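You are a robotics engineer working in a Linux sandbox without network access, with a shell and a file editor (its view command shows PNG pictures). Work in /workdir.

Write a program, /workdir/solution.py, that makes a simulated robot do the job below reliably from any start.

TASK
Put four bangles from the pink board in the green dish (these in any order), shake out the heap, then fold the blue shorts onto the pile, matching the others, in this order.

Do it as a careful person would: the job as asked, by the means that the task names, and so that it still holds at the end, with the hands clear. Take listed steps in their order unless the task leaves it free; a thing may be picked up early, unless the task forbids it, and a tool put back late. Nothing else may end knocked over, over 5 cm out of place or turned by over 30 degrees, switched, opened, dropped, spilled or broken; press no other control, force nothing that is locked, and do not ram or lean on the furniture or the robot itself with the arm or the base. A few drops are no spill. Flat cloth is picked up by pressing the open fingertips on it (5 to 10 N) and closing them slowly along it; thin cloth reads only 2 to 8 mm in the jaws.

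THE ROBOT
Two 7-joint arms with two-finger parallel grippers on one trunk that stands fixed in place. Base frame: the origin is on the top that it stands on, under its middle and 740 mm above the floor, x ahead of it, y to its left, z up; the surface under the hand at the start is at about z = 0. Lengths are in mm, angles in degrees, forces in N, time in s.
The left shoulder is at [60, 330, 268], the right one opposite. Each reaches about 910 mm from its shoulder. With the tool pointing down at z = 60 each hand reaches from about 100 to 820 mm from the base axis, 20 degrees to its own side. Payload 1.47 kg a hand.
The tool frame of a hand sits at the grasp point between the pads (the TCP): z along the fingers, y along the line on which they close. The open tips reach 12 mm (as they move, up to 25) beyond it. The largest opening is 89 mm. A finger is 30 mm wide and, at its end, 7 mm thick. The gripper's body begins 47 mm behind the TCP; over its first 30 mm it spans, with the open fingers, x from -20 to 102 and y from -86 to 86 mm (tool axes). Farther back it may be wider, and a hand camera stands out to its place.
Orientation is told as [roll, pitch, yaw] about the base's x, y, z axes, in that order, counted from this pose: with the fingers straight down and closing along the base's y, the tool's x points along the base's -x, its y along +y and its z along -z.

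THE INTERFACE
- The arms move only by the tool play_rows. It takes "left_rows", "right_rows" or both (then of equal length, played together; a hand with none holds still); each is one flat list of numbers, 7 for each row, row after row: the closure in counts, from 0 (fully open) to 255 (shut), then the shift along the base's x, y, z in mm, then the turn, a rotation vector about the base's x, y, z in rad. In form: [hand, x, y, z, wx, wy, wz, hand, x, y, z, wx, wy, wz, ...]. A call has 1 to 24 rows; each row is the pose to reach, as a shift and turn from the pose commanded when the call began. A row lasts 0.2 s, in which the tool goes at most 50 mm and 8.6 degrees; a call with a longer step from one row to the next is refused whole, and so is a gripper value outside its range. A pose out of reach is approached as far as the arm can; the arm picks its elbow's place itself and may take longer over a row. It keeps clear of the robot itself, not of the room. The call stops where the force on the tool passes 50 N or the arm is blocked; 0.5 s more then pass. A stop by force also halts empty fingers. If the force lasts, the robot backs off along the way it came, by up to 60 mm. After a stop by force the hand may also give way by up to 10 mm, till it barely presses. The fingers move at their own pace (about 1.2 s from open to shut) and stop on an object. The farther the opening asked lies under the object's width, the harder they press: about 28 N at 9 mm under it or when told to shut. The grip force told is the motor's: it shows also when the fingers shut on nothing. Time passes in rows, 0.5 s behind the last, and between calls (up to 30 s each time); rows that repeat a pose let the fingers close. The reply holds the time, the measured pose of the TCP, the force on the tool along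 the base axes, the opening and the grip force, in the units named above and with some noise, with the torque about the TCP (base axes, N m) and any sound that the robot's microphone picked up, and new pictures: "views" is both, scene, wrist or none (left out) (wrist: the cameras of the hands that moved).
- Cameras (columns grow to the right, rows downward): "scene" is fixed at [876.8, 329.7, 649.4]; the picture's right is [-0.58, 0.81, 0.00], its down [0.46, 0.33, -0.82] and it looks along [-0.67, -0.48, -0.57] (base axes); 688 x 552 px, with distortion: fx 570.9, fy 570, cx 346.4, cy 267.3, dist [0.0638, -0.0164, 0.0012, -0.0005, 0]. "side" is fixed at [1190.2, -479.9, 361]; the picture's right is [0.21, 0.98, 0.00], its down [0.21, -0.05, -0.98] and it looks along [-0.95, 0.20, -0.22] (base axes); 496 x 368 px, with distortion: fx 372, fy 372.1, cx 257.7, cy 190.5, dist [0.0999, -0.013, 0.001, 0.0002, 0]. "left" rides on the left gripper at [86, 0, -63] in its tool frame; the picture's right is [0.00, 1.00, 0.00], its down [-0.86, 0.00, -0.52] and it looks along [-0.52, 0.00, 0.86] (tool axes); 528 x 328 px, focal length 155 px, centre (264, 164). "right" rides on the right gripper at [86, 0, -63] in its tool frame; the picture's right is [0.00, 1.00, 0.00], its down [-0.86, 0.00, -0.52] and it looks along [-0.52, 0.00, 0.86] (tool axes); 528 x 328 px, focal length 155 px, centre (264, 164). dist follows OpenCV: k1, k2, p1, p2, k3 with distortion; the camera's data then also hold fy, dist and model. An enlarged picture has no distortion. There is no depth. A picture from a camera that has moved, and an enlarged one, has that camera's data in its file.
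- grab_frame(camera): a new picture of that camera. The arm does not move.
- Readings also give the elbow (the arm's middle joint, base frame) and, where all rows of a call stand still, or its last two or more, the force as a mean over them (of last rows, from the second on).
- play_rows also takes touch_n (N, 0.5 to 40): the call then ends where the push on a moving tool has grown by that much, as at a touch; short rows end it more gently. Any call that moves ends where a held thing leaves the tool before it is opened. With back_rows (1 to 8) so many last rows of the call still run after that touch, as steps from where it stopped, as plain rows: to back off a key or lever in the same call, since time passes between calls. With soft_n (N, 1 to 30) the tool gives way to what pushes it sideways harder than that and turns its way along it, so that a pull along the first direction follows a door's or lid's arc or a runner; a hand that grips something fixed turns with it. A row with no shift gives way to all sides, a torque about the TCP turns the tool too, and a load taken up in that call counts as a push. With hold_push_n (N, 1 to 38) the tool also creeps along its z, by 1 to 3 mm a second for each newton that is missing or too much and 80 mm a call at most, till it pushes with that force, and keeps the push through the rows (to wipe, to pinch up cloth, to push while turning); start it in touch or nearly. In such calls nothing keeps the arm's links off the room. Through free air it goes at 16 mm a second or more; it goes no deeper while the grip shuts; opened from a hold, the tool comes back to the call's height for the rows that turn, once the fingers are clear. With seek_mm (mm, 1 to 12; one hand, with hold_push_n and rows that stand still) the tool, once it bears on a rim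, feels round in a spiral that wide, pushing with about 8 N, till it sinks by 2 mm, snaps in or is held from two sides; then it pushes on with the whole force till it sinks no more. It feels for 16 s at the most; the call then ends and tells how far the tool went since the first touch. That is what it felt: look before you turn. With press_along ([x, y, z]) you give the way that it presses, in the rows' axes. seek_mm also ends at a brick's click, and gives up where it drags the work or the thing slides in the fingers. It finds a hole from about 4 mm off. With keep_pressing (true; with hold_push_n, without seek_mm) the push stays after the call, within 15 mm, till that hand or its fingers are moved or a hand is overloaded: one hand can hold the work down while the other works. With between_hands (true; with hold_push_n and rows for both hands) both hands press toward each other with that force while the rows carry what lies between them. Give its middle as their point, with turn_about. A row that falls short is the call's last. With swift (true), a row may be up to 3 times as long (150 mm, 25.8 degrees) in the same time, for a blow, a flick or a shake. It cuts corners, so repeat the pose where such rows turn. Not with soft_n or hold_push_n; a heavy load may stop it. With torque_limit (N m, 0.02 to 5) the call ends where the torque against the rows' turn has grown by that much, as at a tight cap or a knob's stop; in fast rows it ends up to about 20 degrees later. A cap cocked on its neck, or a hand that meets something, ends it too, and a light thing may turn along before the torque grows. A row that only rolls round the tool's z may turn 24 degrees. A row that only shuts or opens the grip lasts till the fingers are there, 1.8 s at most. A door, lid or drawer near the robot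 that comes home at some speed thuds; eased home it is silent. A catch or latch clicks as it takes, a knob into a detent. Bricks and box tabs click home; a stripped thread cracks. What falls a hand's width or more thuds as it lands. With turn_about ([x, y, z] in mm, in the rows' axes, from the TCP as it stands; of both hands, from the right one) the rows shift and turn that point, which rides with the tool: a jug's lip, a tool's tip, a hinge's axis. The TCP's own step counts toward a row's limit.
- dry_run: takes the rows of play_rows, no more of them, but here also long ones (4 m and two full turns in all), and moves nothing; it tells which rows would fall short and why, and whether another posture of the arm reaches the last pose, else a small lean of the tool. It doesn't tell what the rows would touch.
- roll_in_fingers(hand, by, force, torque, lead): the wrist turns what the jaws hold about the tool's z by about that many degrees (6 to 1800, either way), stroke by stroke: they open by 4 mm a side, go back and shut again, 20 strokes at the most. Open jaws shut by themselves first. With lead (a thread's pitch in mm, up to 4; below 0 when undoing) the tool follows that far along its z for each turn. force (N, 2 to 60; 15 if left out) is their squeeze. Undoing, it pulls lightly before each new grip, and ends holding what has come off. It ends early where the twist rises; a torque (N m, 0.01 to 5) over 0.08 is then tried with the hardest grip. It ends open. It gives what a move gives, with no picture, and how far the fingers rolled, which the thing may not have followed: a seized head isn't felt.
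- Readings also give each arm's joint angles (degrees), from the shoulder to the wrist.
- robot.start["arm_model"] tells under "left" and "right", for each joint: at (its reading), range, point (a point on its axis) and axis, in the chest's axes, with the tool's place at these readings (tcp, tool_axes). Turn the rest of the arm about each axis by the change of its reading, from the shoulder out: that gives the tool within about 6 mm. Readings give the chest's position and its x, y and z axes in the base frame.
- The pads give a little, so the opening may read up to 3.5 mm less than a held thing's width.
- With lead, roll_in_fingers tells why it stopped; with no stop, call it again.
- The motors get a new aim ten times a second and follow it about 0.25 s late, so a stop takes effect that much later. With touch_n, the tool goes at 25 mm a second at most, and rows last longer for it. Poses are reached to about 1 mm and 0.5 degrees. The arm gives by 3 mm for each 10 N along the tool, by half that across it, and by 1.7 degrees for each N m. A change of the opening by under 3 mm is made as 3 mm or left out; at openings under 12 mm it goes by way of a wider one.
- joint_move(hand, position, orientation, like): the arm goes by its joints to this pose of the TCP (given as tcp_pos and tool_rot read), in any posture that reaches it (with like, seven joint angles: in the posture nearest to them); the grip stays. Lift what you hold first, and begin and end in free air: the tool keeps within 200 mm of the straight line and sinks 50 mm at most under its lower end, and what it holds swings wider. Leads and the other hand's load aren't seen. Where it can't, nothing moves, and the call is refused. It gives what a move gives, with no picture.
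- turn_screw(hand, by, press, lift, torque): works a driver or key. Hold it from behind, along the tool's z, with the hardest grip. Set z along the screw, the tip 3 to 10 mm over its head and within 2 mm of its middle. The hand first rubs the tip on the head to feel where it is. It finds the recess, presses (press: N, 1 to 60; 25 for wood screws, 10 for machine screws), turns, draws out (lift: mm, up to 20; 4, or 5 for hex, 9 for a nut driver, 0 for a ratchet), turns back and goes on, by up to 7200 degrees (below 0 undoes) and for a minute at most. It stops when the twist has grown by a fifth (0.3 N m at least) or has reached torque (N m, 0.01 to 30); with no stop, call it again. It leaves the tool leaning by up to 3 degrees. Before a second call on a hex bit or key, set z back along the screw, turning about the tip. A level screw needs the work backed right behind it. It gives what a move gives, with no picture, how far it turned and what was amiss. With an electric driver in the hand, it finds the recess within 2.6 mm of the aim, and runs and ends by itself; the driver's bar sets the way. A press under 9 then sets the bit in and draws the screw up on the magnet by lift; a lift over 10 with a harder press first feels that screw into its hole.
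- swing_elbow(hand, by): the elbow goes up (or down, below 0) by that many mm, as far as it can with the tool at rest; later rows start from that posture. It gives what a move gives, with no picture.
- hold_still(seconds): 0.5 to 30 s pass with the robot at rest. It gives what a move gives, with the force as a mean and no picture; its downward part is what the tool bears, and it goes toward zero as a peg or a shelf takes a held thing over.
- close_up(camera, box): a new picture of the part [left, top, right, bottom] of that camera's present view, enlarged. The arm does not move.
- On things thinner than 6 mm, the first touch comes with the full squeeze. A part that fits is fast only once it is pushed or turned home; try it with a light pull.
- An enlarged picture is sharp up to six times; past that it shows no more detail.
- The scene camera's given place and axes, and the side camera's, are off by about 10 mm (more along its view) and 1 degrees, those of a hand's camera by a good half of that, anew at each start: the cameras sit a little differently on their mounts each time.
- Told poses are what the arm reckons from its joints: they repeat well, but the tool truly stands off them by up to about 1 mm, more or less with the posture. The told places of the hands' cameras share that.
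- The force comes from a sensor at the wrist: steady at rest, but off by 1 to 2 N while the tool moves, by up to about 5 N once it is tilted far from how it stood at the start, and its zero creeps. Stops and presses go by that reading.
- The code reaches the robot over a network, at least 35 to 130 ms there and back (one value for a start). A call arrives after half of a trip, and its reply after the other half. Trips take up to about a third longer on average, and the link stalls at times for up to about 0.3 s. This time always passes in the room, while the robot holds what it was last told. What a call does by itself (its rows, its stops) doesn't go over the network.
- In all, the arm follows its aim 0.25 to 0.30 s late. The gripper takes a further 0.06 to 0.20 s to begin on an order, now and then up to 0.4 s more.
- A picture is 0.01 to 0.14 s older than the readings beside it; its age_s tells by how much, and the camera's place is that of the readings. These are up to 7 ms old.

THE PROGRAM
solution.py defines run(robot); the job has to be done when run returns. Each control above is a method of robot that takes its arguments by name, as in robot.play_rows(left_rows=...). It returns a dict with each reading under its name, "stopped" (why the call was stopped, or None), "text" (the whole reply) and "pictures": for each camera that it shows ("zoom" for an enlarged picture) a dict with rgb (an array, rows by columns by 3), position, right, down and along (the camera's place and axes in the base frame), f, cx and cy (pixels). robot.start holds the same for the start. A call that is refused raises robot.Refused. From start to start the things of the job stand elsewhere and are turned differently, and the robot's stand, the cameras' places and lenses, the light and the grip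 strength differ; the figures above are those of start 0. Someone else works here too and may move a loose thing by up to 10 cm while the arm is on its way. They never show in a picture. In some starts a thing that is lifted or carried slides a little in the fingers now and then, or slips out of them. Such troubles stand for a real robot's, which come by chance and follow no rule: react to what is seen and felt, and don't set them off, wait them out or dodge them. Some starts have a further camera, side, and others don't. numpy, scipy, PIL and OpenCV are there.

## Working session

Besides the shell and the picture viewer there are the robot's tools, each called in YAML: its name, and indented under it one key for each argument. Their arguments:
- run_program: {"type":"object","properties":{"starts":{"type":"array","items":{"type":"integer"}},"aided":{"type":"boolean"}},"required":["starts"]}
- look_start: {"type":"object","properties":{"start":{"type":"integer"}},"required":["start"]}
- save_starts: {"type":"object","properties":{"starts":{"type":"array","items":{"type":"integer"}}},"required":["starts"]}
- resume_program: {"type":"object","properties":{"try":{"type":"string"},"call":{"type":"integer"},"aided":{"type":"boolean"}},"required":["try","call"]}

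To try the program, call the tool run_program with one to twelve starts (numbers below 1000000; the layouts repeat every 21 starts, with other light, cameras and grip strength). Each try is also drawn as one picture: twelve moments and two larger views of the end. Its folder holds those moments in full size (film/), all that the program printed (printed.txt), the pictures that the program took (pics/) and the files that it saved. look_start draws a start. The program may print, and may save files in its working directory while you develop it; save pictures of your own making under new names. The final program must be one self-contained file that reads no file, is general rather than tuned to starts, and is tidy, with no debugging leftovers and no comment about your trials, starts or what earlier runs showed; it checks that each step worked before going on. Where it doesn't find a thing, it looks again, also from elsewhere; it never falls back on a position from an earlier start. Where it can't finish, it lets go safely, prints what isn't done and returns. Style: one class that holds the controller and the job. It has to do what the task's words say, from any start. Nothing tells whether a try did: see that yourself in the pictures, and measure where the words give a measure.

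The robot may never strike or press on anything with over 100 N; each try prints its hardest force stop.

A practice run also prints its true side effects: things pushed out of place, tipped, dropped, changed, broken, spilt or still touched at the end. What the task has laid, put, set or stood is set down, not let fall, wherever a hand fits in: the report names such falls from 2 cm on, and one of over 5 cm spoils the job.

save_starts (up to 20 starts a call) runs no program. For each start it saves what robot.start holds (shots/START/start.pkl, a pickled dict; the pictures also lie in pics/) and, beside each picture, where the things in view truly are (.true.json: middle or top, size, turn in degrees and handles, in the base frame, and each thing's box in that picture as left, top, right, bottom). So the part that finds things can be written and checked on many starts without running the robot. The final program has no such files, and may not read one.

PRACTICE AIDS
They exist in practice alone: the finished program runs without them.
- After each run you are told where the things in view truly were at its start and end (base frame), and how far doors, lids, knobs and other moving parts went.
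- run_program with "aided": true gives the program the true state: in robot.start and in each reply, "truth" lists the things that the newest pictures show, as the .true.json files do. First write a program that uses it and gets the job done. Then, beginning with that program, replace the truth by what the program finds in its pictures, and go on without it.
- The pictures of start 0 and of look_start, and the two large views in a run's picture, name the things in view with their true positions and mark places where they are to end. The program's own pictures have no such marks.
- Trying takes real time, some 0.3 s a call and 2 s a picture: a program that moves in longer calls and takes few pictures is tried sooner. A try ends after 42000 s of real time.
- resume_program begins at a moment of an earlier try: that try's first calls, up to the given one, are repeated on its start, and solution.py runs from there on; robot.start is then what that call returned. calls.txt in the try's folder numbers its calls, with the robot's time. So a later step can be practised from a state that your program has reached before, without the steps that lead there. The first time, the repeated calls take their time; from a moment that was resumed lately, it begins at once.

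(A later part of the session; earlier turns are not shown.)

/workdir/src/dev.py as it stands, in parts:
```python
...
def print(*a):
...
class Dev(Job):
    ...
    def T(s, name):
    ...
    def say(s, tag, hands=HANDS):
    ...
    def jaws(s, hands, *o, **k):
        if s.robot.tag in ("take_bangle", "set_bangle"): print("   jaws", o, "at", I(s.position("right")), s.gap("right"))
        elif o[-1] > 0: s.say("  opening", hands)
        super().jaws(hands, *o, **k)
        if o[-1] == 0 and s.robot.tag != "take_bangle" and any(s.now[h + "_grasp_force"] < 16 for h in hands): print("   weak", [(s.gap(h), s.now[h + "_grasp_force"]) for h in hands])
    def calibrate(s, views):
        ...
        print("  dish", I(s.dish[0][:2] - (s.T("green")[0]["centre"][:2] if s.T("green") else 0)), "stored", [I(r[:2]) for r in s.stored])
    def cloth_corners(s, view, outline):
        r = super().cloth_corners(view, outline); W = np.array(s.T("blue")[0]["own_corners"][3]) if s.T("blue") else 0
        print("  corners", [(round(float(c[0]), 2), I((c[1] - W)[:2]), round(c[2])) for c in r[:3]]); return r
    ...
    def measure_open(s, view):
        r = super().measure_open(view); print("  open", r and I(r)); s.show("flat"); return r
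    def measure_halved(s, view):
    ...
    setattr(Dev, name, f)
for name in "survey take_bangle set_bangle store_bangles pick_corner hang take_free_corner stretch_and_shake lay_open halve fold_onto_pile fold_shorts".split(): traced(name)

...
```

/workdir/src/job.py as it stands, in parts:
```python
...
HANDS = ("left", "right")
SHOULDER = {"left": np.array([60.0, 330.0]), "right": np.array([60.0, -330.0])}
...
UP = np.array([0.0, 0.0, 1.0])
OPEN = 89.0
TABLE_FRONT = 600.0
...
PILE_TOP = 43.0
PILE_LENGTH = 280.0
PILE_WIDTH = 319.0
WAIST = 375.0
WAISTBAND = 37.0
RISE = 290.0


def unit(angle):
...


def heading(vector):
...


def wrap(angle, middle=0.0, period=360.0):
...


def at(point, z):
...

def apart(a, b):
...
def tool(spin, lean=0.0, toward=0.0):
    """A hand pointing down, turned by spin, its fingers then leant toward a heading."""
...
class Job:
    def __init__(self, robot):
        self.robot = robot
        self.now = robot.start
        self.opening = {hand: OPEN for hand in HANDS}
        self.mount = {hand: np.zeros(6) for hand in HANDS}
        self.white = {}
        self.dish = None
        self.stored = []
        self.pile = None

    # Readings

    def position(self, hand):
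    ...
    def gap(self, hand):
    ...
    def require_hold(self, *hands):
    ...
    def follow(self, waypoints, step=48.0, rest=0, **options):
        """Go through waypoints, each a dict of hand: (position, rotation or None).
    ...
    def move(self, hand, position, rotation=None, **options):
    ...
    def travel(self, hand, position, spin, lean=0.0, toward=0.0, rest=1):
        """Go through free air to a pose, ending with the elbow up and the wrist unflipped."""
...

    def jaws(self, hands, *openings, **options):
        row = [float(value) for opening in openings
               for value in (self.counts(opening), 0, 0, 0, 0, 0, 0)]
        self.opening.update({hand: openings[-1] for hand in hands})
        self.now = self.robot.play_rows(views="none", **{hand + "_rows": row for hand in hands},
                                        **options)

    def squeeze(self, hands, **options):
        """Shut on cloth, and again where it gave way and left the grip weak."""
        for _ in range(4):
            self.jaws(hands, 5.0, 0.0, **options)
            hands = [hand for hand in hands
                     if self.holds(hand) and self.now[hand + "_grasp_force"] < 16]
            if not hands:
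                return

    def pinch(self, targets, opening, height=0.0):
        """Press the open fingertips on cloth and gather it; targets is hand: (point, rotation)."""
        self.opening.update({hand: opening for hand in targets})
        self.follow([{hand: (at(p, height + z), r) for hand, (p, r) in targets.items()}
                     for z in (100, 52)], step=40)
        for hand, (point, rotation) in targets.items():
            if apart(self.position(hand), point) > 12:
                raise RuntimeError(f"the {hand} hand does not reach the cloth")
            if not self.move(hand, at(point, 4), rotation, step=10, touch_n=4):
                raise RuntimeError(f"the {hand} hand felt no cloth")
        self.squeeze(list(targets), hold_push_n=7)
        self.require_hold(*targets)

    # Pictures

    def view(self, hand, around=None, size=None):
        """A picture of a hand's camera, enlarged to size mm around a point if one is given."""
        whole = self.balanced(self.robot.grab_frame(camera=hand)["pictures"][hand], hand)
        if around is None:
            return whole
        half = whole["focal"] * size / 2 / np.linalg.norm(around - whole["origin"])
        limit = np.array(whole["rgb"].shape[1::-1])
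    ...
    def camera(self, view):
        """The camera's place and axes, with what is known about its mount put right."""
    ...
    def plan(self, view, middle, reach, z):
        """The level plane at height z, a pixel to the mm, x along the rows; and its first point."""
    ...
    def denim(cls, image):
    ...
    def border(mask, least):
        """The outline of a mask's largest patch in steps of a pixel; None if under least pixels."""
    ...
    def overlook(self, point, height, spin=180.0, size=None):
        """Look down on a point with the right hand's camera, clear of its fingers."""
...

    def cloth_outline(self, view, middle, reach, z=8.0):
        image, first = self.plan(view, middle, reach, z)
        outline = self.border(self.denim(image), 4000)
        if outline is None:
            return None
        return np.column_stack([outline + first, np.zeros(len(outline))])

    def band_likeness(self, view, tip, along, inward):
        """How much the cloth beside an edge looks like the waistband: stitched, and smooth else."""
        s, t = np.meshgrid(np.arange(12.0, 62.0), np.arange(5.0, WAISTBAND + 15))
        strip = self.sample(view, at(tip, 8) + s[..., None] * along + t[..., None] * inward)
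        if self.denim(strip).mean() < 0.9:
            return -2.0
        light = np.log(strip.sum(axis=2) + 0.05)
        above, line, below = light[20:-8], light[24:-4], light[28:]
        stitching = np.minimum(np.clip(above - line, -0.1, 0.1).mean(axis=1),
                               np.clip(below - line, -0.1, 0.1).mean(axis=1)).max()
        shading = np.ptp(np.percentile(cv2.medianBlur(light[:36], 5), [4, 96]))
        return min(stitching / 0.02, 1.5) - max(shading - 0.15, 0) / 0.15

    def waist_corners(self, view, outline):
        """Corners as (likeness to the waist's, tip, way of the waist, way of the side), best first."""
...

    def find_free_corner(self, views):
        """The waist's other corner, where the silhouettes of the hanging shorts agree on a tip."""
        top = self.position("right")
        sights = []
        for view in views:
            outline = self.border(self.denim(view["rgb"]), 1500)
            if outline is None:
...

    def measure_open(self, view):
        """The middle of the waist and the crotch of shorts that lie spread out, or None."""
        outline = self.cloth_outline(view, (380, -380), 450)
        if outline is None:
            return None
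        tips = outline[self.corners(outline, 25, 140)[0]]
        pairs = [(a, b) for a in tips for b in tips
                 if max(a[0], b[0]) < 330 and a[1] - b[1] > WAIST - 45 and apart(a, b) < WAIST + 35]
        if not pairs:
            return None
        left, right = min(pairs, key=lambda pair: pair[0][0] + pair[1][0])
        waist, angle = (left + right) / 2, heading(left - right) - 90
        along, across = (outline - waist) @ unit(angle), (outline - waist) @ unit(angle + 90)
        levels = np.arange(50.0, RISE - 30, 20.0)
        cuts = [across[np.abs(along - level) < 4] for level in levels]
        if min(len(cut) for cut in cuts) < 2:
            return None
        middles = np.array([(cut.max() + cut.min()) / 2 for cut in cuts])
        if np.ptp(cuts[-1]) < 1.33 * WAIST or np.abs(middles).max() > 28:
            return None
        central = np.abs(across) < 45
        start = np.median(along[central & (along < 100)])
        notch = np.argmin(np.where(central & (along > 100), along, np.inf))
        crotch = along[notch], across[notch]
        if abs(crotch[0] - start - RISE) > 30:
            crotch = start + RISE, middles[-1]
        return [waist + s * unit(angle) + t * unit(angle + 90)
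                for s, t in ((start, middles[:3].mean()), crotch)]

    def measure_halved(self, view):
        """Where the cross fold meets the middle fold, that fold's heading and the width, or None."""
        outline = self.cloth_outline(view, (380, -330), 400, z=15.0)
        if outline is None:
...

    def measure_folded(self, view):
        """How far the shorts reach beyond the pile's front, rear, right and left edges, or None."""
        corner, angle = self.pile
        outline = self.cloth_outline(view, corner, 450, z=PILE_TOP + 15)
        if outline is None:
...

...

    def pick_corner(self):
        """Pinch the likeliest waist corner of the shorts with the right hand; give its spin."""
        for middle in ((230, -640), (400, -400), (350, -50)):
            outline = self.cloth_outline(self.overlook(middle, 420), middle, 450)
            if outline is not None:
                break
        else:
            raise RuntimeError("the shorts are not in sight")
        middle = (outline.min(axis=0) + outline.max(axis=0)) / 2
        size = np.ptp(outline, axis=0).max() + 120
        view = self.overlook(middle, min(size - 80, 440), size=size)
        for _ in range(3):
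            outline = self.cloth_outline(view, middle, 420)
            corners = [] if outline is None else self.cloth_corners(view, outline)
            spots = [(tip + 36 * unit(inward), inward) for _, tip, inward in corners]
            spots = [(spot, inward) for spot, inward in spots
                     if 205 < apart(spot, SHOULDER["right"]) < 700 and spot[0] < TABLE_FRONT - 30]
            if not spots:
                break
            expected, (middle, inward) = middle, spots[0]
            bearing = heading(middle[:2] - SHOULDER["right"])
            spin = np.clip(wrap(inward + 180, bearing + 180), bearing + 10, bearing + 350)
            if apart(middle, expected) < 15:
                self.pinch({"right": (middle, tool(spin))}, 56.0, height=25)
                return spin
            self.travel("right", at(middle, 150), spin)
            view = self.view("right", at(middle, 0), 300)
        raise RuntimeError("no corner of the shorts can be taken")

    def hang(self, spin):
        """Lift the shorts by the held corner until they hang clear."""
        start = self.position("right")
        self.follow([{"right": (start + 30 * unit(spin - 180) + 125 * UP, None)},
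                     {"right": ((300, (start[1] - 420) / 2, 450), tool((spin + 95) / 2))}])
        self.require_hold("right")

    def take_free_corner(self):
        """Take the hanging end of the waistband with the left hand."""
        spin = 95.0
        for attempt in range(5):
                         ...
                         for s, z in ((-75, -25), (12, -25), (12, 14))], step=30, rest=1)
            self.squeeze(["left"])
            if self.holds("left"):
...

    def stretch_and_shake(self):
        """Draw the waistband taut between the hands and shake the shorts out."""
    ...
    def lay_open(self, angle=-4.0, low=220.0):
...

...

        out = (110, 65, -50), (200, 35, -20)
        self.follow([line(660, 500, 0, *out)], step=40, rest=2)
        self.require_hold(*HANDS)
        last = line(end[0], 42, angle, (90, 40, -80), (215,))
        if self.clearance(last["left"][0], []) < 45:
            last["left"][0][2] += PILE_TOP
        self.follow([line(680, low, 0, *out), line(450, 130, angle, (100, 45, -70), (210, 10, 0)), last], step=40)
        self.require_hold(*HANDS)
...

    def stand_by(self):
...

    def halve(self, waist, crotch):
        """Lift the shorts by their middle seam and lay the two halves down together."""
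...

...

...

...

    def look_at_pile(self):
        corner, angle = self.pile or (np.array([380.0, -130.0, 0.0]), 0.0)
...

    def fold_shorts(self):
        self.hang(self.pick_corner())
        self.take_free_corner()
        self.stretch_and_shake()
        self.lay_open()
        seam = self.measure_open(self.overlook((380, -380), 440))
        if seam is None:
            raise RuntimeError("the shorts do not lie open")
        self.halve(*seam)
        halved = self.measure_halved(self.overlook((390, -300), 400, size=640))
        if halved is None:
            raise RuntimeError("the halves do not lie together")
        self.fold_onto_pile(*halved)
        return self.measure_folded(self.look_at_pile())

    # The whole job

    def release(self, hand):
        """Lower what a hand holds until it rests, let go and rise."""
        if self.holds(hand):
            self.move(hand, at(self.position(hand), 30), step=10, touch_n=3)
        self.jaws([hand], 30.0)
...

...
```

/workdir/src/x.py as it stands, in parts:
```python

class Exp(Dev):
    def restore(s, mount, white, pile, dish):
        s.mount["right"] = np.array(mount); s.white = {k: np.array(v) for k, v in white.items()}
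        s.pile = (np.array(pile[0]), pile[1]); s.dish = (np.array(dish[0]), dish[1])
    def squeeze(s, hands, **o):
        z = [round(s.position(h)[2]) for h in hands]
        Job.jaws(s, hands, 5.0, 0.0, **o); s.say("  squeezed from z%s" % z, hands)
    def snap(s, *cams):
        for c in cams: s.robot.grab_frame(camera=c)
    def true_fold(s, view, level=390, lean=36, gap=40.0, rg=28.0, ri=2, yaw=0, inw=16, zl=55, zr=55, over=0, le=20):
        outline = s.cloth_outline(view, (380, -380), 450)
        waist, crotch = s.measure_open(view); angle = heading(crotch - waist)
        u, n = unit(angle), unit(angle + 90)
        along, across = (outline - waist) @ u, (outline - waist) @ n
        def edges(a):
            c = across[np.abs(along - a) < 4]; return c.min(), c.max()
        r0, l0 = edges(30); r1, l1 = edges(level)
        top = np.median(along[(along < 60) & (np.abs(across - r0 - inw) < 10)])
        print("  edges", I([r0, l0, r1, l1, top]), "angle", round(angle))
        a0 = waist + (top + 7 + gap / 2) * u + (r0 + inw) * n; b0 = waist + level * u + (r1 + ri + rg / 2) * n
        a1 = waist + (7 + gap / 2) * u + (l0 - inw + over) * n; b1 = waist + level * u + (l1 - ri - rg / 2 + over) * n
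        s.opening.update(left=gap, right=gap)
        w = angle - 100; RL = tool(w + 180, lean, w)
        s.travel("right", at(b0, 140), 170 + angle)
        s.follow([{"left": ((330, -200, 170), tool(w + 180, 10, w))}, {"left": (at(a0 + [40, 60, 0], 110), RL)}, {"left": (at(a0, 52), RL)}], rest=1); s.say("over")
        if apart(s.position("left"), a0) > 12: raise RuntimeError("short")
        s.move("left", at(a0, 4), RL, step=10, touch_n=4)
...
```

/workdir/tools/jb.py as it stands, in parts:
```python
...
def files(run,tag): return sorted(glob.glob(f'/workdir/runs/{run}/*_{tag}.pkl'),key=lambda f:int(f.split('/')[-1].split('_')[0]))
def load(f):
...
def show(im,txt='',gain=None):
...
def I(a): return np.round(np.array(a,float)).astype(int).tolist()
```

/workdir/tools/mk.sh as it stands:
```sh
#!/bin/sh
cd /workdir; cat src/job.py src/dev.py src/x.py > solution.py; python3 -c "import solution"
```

```bash
cd /workdir && sed -n '/^class Exp/,$p' runs/024_start7/solution.py | head -20; python3 - <<'E'
s=open('src/job.py').read()
def rep(a,b,new):
    global s
    i=s.index(a);j=s.index(b);s=s[:i]+new+s[j:]
rep('    def squeeze','    # Pictures','''    def pinch(self, targets, opening, height=0.0):
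        """Press the open fingertips on cloth and gather it; targets is hand: (point, rotation)."""
        self.opening.update({hand: opening for hand in targets})
        self.follow([{hand: (at(p, max(height, self.ground(p)) + z), r) for hand, (p, r) in targets.items()}
                     for z in (100, 56)], step=40)
        for hand, (point, rotation) in targets.items():
            if apart(self.position(hand), point) > 12:
                raise RuntimeError(f"the {hand} hand does not reach the cloth")
            if not self.move(hand, at(point, 4), rotation, step=10, touch_n=4):
                raise RuntimeError(f"the {hand} hand felt no cloth")
        self.jaws(list(targets), 5.0, 0.0, hold_push_n=7, press_along=[0, 0, -1])
        self.require_hold(*targets)

''')
rep('    def cloth_outline','    def band_likeness','''    def cloth_outline(self, view, middle, reach, z=8.0):
        """The outline of the shorts, which lie z above the table or the pile."""
        image, first = self.plan(view, middle, reach, z)
        outline = self.border(self.denim(image), 4000)
        if outline is None:
            return None
        outline = np.column_stack([outline + first, np.zeros(len(outline))])
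        origin = self.camera(view)[0]
        raised = outline + (at(origin, 0) - outline) * PILE_TOP / (origin[2] - z)
        return np.where(self.ground(raised)[:, None] > 0, raised, outline)

    def ground(self, points):
        """The height of the pile's top where points lie over it, and 0 elsewhere."""
        if self.pile is None:
            return np.zeros(np.shape(points)[:-1])
        corner, angle = self.pile
        along, across = ((np.asarray(points) - corner) @ unit(angle + a) for a in (180, 90))
        return PILE_TOP * ((along > -10) & (along < PILE_LENGTH + 10) & (across > -10) & (across < PILE_WIDTH))

''')
rep('    def measure_open','    def measure_halved','''    def measure_open(self, view):
        """The waist's middle, the seam's heading and the outline in their terms, or None.

        The outline's two columns run down the seam and to its left.
        """
        outline = self.cloth_outline(view, (380, -380), 450)
        if outline is None:
            return None
        tips = outline[self.corners(outline, 25, 140)[0]]
        pairs = [(a, b) for a in tips for b in tips
                 if max(a[0], b[0]) < 330 and a[1] - b[1] > WAIST - 55 and apart(a, b) < WAIST + 35]
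        if not pairs:
            return None
        left, right = min(pairs, key=lambda pair: pair[0][0] + pair[1][0])
        waist, angle = (left + right) / 2, heading(left - right) - 90
        along, across = (outline - waist) @ unit(angle), (outline - waist) @ unit(angle + 90)
        central = np.abs(across) < 60
        notch = np.argmin(np.where(central & (along > 100), along, np.inf))
        start = np.median(along[central & (along < 100)])
        waist = waist + start * unit(angle)
        if abs(along[notch] - start - RISE) > 35:
            return None
        angle = heading(outline[notch] - waist)
        return waist, angle, (outline - waist) @ np.array([unit(angle), unit(angle + 90)]).T

    @staticmethod
    def sides(shape, level):
        """How far an outline in the seam's terms reaches to the right and to the left at a level."""
        cut = shape[np.abs(shape[:, 0] - level) < 4, 1]
        return (-cut.min(), cut.max()) if len(cut) else (0.0, 0.0)

''')
s=s.replace("outline = self.cloth_outline(view, corner, 450, z=PILE_TOP + 15)","outline = self.cloth_outline(view, corner, 450, z=15.0)")
rep('    def pick_corner','    def take_free_corner','''    def pick_corner(self):
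        """Pinch the end of the waistband with the right hand, if it shows; tell whether it did."""
        for middle in ((230, -640), (400, -400), (350, -50)):
            outline = self.cloth_outline(self.overlook(middle, 420), middle, 450)
            if outline is not None:
                break
        else:
            raise RuntimeError("the shorts are not in sight")
        spot = (outline.min(axis=0) + outline.max(axis=0)) / 2
        size = np.ptp(outline, axis=0).max() + 120
        view = self.overlook(spot, min(size - 80, 440), size=size)
        for look in range(4):
            outline = self.cloth_outline(view, spot, 420)
            corners = [] if outline is None else self.waist_corners(view, outline)
            spots = [(tip + (1 + self.bite / 2) * along + 22 * down, heading(down))
                     for likeness, tip, along, down in corners if likeness > 0.8]
            spots = [(p, down) for p, down in spots
                     if 205 < apart(p, SHOULDER["right"]) < 700 and p[0] < TABLE_FRONT - 30]
            if not spots:
                return False
            expected, (spot, down) = spot, spots[0]
            bearing = heading(spot[:2] - SHOULDER["right"])
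            spin = np.clip(wrap(down + 180, bearing + 180), bearing + 10, bearing + 350)
            if look and apart(spot, expected) < 15:
                self.pinch({"right": (spot, tool(spin))}, self.bite, height=20)
                self.hang(spin)
                return True
            self.travel("right", at(spot, 150), spin)
            view = self.view("right", at(spot, 0), 300)
        return False

    def hang(self, spin):
        """Lift the shorts by the held corner until they hang clear."""
        start = self.position("right")
        self.follow([{"right": (start + 30 * unit(spin - 180) + 125 * UP, None)},
                     {"right": ((300, (start[1] - 420) / 2, 450), tool((spin + 95) / 2))}])
        self.require_hold("right")

''')
s=s.replace("        self.pile = None\n","        self.pile = None\n        self.bite = 36.0\n")
s=s.replace('''self.squeeze(["left"])''','''self.jaws(["left"], 5.0, 0.0)''')
s=s.replace("last = line(end[0], 42, angle, (90, 40, -80), (215,))","last = line(end[0], 42, angle, (90, 40, -80), (180 + angle,))")
s=s.replace("line(450, 130, angle, (100, 45, -70), (210, 10, 0))","line(450, 130, angle, (100, 45, -70), (185, 10, 0))").replace("(200, 35, -20)","(180, 35, -20)")
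rep('    def halve','    def look_at_pile','''    def spread_left_side(self, waist, angle, shape):
        """Draw the left side seam outward, which opens a pleat beside it."""
        reach = self.sides(shape, GRIP_LEVEL)[1]
        spot = waist + GRIP_LEVEL * unit(angle) + (reach - 17) * unit(angle + 90)
        self.travel("right", (480, -640, 250), 180 + angle, rest=0)
        self.move("left", at(spot, 150), tool(180 + angle))
        self.pinch({"left": (spot, tool(180 + angle))}, 30.0)
        end = spot + (GRIP_WIDTH + 14 - reach) * unit(angle + 90)
        self.follow([{"left": (at(spot, 48), None)}, {"left": (at(end, 58), None)}], step=15)
        self.jaws(["left"], 30.0)
        self.move("left", at(end, 150))
        self.stand_by()

    def halve(self, waist, angle, shape):
        """Take the right side seam by its two ends and turn that half over onto the other."""
        def point(level, left):
            return waist + level * unit(angle) + left * unit(angle + 90)

        band, leg = self.sides(shape, 30), self.sides(shape, GRIP_LEVEL)
        edge = np.median(shape[(shape[:, 0] < 60) & (np.abs(shape[:, 1] + band[0] - 25) < 10), 0])
        spots = {"left": point(edge + 27, 16 - band[0]), "right": point(GRIP_LEVEL, 16 - leg[0])}
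        ends = {"left": point(22, band[1] - 10), "right": point(GRIP_LEVEL, leg[1] - 6)}
        toward = angle - 100
        far = tool(toward + 180, 38, toward)
        self.opening.update(left=40.0, right=28.0)
        self.travel("right", at(spots["right"], 140), 170 + angle)
        self.follow([{"left": ((330, -200, 170), tool(toward + 180, 10, toward))},
                     {"left": (at(spots["left"] + [40, 60, 0], 120), far)}])
        self.pinch({"left": (spots["left"], far)}, 40.0)
        self.pinch({"right": (spots["right"], tool(170 + angle))}, 28.0)
        way = []
        for t in np.linspace(0, 1, 9)[1:]:
            share = 0.3 * (1 - np.cos(np.pi * t)) + 0.4 * t
            turns = {"left": tool(toward + 180, 38 - 18 * t, toward),
                     "right": tool(170 + angle + 20 * t, 35 * t, angle - 90)}
            way.append({hand: (at(spots[hand] + share * (ends[hand] - spots[hand]),
                                  30 + (25 + self.ground(ends[hand])) * t
                                  + 0.38 * np.sin(np.pi * t) * apart(spots[hand], ends[hand])), turns[hand])
                        for hand in HANDS})
        self.follow(way, step=28, rest=1)
        self.require_hold(*HANDS)
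        self.jaws(HANDS, 40.0)
        self.follow([{hand: (self.position(hand) + by, None) for hand in HANDS}
                     for by in ([0, 15, 40], [0, 20, 130])], step=30)
        self.stand_by()

    def fold_onto_pile(self, fold, angle, width):
        """Lift the halved shorts by the line of the cross fold and lay them on the pile."""
        inset = 25.0
        rotation = tool(90 + angle)
        spots = {"left": fold + (width - inset) * unit(angle + 90), "right": fold + inset * unit(angle + 90)}
        self.opening.update(left=85.0, right=85.0)
        self.travel("right", at(spots["right"], 200), 90 + angle, rest=0)
        self.move("left", at(spots["left"], 200), rotation)
        self.pinch({hand: (spot, rotation) for hand, spot in spots.items()}, 85.0)
        span = self.span() + 4

        def line(point, z, turned, lean):
            leant = tool(90 + turned, lean, 180 + turned)
            return {"left": (at(point + span * unit(turned + 90), z), leant), "right": (at(point, z), leant)}

        self.follow([line(spots["right"] - 20 * unit(angle), 150, angle, 0),
                     line(spots["right"] + [-90, 60, 0], 355, angle, 0)], step=35)
        self.require_hold(*HANDS)
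        corner, angle = self.pile
        front = corner + (inset + 12) * unit(angle + 90) - 3 * unit(angle)
        rear = front - (PILE_LENGTH - 32) * unit(angle)
        self.follow([line(rear + 110 * unit(angle), 360, angle, 25)], step=35)
        self.follow([line(rear, 340, angle, 50)], step=20, rest=5)
        self.require_hold(*HANDS)
        self.follow([line(rear, 295, angle, 50), line(front - 68 * unit(angle), 105, angle, 55),
                     line(front, 70, angle, 55)], step=25, rest=1)
        self.jaws(HANDS, 36.0)
        self.follow([{hand: (self.position(hand) + s * unit(angle) + z * UP, None) for hand in HANDS}
                     for s, z in ((55, 25), (60, 140))], step=20)
        self.travel("left", (330, 330, 380), 60, rest=0)

''')
rep('    def fold_shorts','    # The whole job','''    def fold_shorts(self):
        if not self.pick_corner():
            raise RuntimeError("no end of the waistband shows")
        self.take_free_corner()
        self.stretch_and_shake()
        self.lay_open()
        for tug in range(3):
            lying = self.measure_open(self.overlook((380, -380), 440))
            if lying is None:
                raise RuntimeError("the shorts do not lie open")
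            if tug == 2 or self.sides(lying[2], GRIP_LEVEL)[1] > GRIP_WIDTH - 14:
                break
            self.spread_left_side(*lying)
        self.halve(*lying)
        halved = self.measure_halved(self.overlook((390, -230), 380, size=600))
        if halved is None:
            raise RuntimeError("the halves do not lie together")
        self.fold_onto_pile(*halved)
        return self.measure_folded(self.look_at_pile())

''')
s=s.replace("RISE = 290.0\n","RISE = 285.0\nGRIP_LEVEL = 330.0\nGRIP_WIDTH = 292.0\n")
open('src/job.py','w').write(s)

s=open('src/dev.py').read()
rep('    def squeeze','    def jaws','')
s=s.replace('''if o[-1] == 0 and s.robot.tag != "take_bangle" and any(s.now[h + "_grasp_force"] < 16 for h in hands): print("   weak", [(s.gap(h), s.now[h + "_grasp_force"]) for h in hands])''','''if o[-1] == 0 and s.robot.tag != "take_bangle": s.say("  shut", hands)''')
rep('    def cloth_corners','    def find_free_corner','''    def waist_corners(s, view, outline):
        r = super().waist_corners(view, outline); W = np.array(s.T("blue")[0]["own_corners"][3]) if s.T("blue") else 0
        print("  corners", [(round(float(c[0]), 2), I((c[1] - W)[:2]), round(heading(c[3]))) for c in r[:2]]); return r
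''')
s=s.replace('''print("  open", r and I(r))''','''print("  open", r and (I(r[0]), round(r[1], 1), [I(s.sides(r[2], l)) for l in (30, 150, 250, 330)]))''')
s=s.replace("lay_open halve","lay_open spread_left_side halve")
open('src/dev.py','w').write(s)
open('src/x.py','w').write('''
class Exp(Dev):
    def restore(s, mount, white, pile, dish):
        s.mount["right"] = np.array(mount); s.white = {k: np.array(v) for k, v in white.items()}
        s.pile = (np.array(pile[0]), pile[1]); s.dish = (np.array(dish[0]), dish[1])
    def snap(s, *cams):
        for c in cams: s.robot.grab_frame(camera=c)
    def take_free_corner(s):
        s.robot.tag = "hang"; s.opening["left"] = OPEN
        s.move("right", (350, -420, 625), tool(95, 22, 0), step=40); s.require_hold("right"); s.say("hung")
        for place, lean, toward in (((370, -200, 270), 80, -90), ((450, -220, 290), 75, -110), ((530, -280, 290), 80, -120), ((540, -300, 220), 95, -125)):
            s.move("left", place, tool(toward + 180, lean, toward), rest=2); s.view("left"); s.say("  view", ["left"])
        s.show("hang", "scene"); s.snap("right")
        corner = np.array(s.T("blue")[0]["own_corners"][2], float)
        s.move("left", (420, -200, 300), tool(90, 80, -90))
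        outward = wrap(heading(corner - s.position("right")), 100)
        toward = (outward - 270) / 2; rotation = tool(toward + 180, 80, toward); ahead = rotation[:, 2]
        s.follow([{"left": (corner + d * ahead + z * UP, rotation)} for d, z in ((-75, -25), (15, -25), (15, 14))], step=30, rest=1)
        s.jaws(["left"], 5.0, 0.0); s.require_hold("left"); s.snap("left")
    def lay_open(s):
        k = s.k; super().lay_open(angle=(-4, -9)[k % 2], low=(130, 220)[k // 2 % 2]); s.robot.tag = "flat"
    def run(s):
        s.k = STARTS.index(int(__import__("os").getcwd().split("start")[-1])); s.bite = (30.0, 42.0)[s.k // 4 % 2]
        print("variant", s.k, s.bite); super().run()
STARTS = [0, 1, 2, 3, 4, 6, 8, 11, 12, 13, 14, 15]
''')
E
sh tools/mk.sh; python3 - <<'E'
import sys;sys.path.insert(0,'/workdir/tools')
from jb import *
for st in (1,3,4,5,6,7,8,9):
    f=files(f'024_start{st}','fold_shorts')[0];j,v,t,D=load(f)
    r=j.measure_open(v);print(st,r and (I(r[0]),round(r[1],1),[I(j.sides(r[2],l)) for l in (30,150,250,330)]))
E
```

```text
class Exp(Dev):
    def lay_open(s):
        a, low = [(-4, 220), (-4, 130), (0, 300)][s.v % 3]
        print("  lay", a, low)
        super().lay_open(a, low)
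    def measure_halved(s, view):
        r = super().measure_halved(view)
        return r
1 ([204, -342, 0], -8.3, [[176, 180], [228, 246], [237, 273], [244, 298]])
3 ([206, -339, 0], -8.1, [[172, 183], [189, 248], [202, 275], [213, 299]])
4 ([245, -335, 0], -7.2, [[178, 181], [204, 238], [219, 263], [232, 279]])
5 ([204, -345, 0], -3.1, [[177, 180], [194, 239], [205, 266], [216, 279]])
6 ([210, -344, 0], -6.4, [[180, 180], [211, 240], [224, 266], [237, 287]])
7 ([186, -332, 0], -5.0, [[180, 186], [234, 236], [262, 270], [285, 296]])
8 None
9 ([196, -337, 0], -5.6, [[177, 172], [211, 225], [223, 243], [234, 255]])
```

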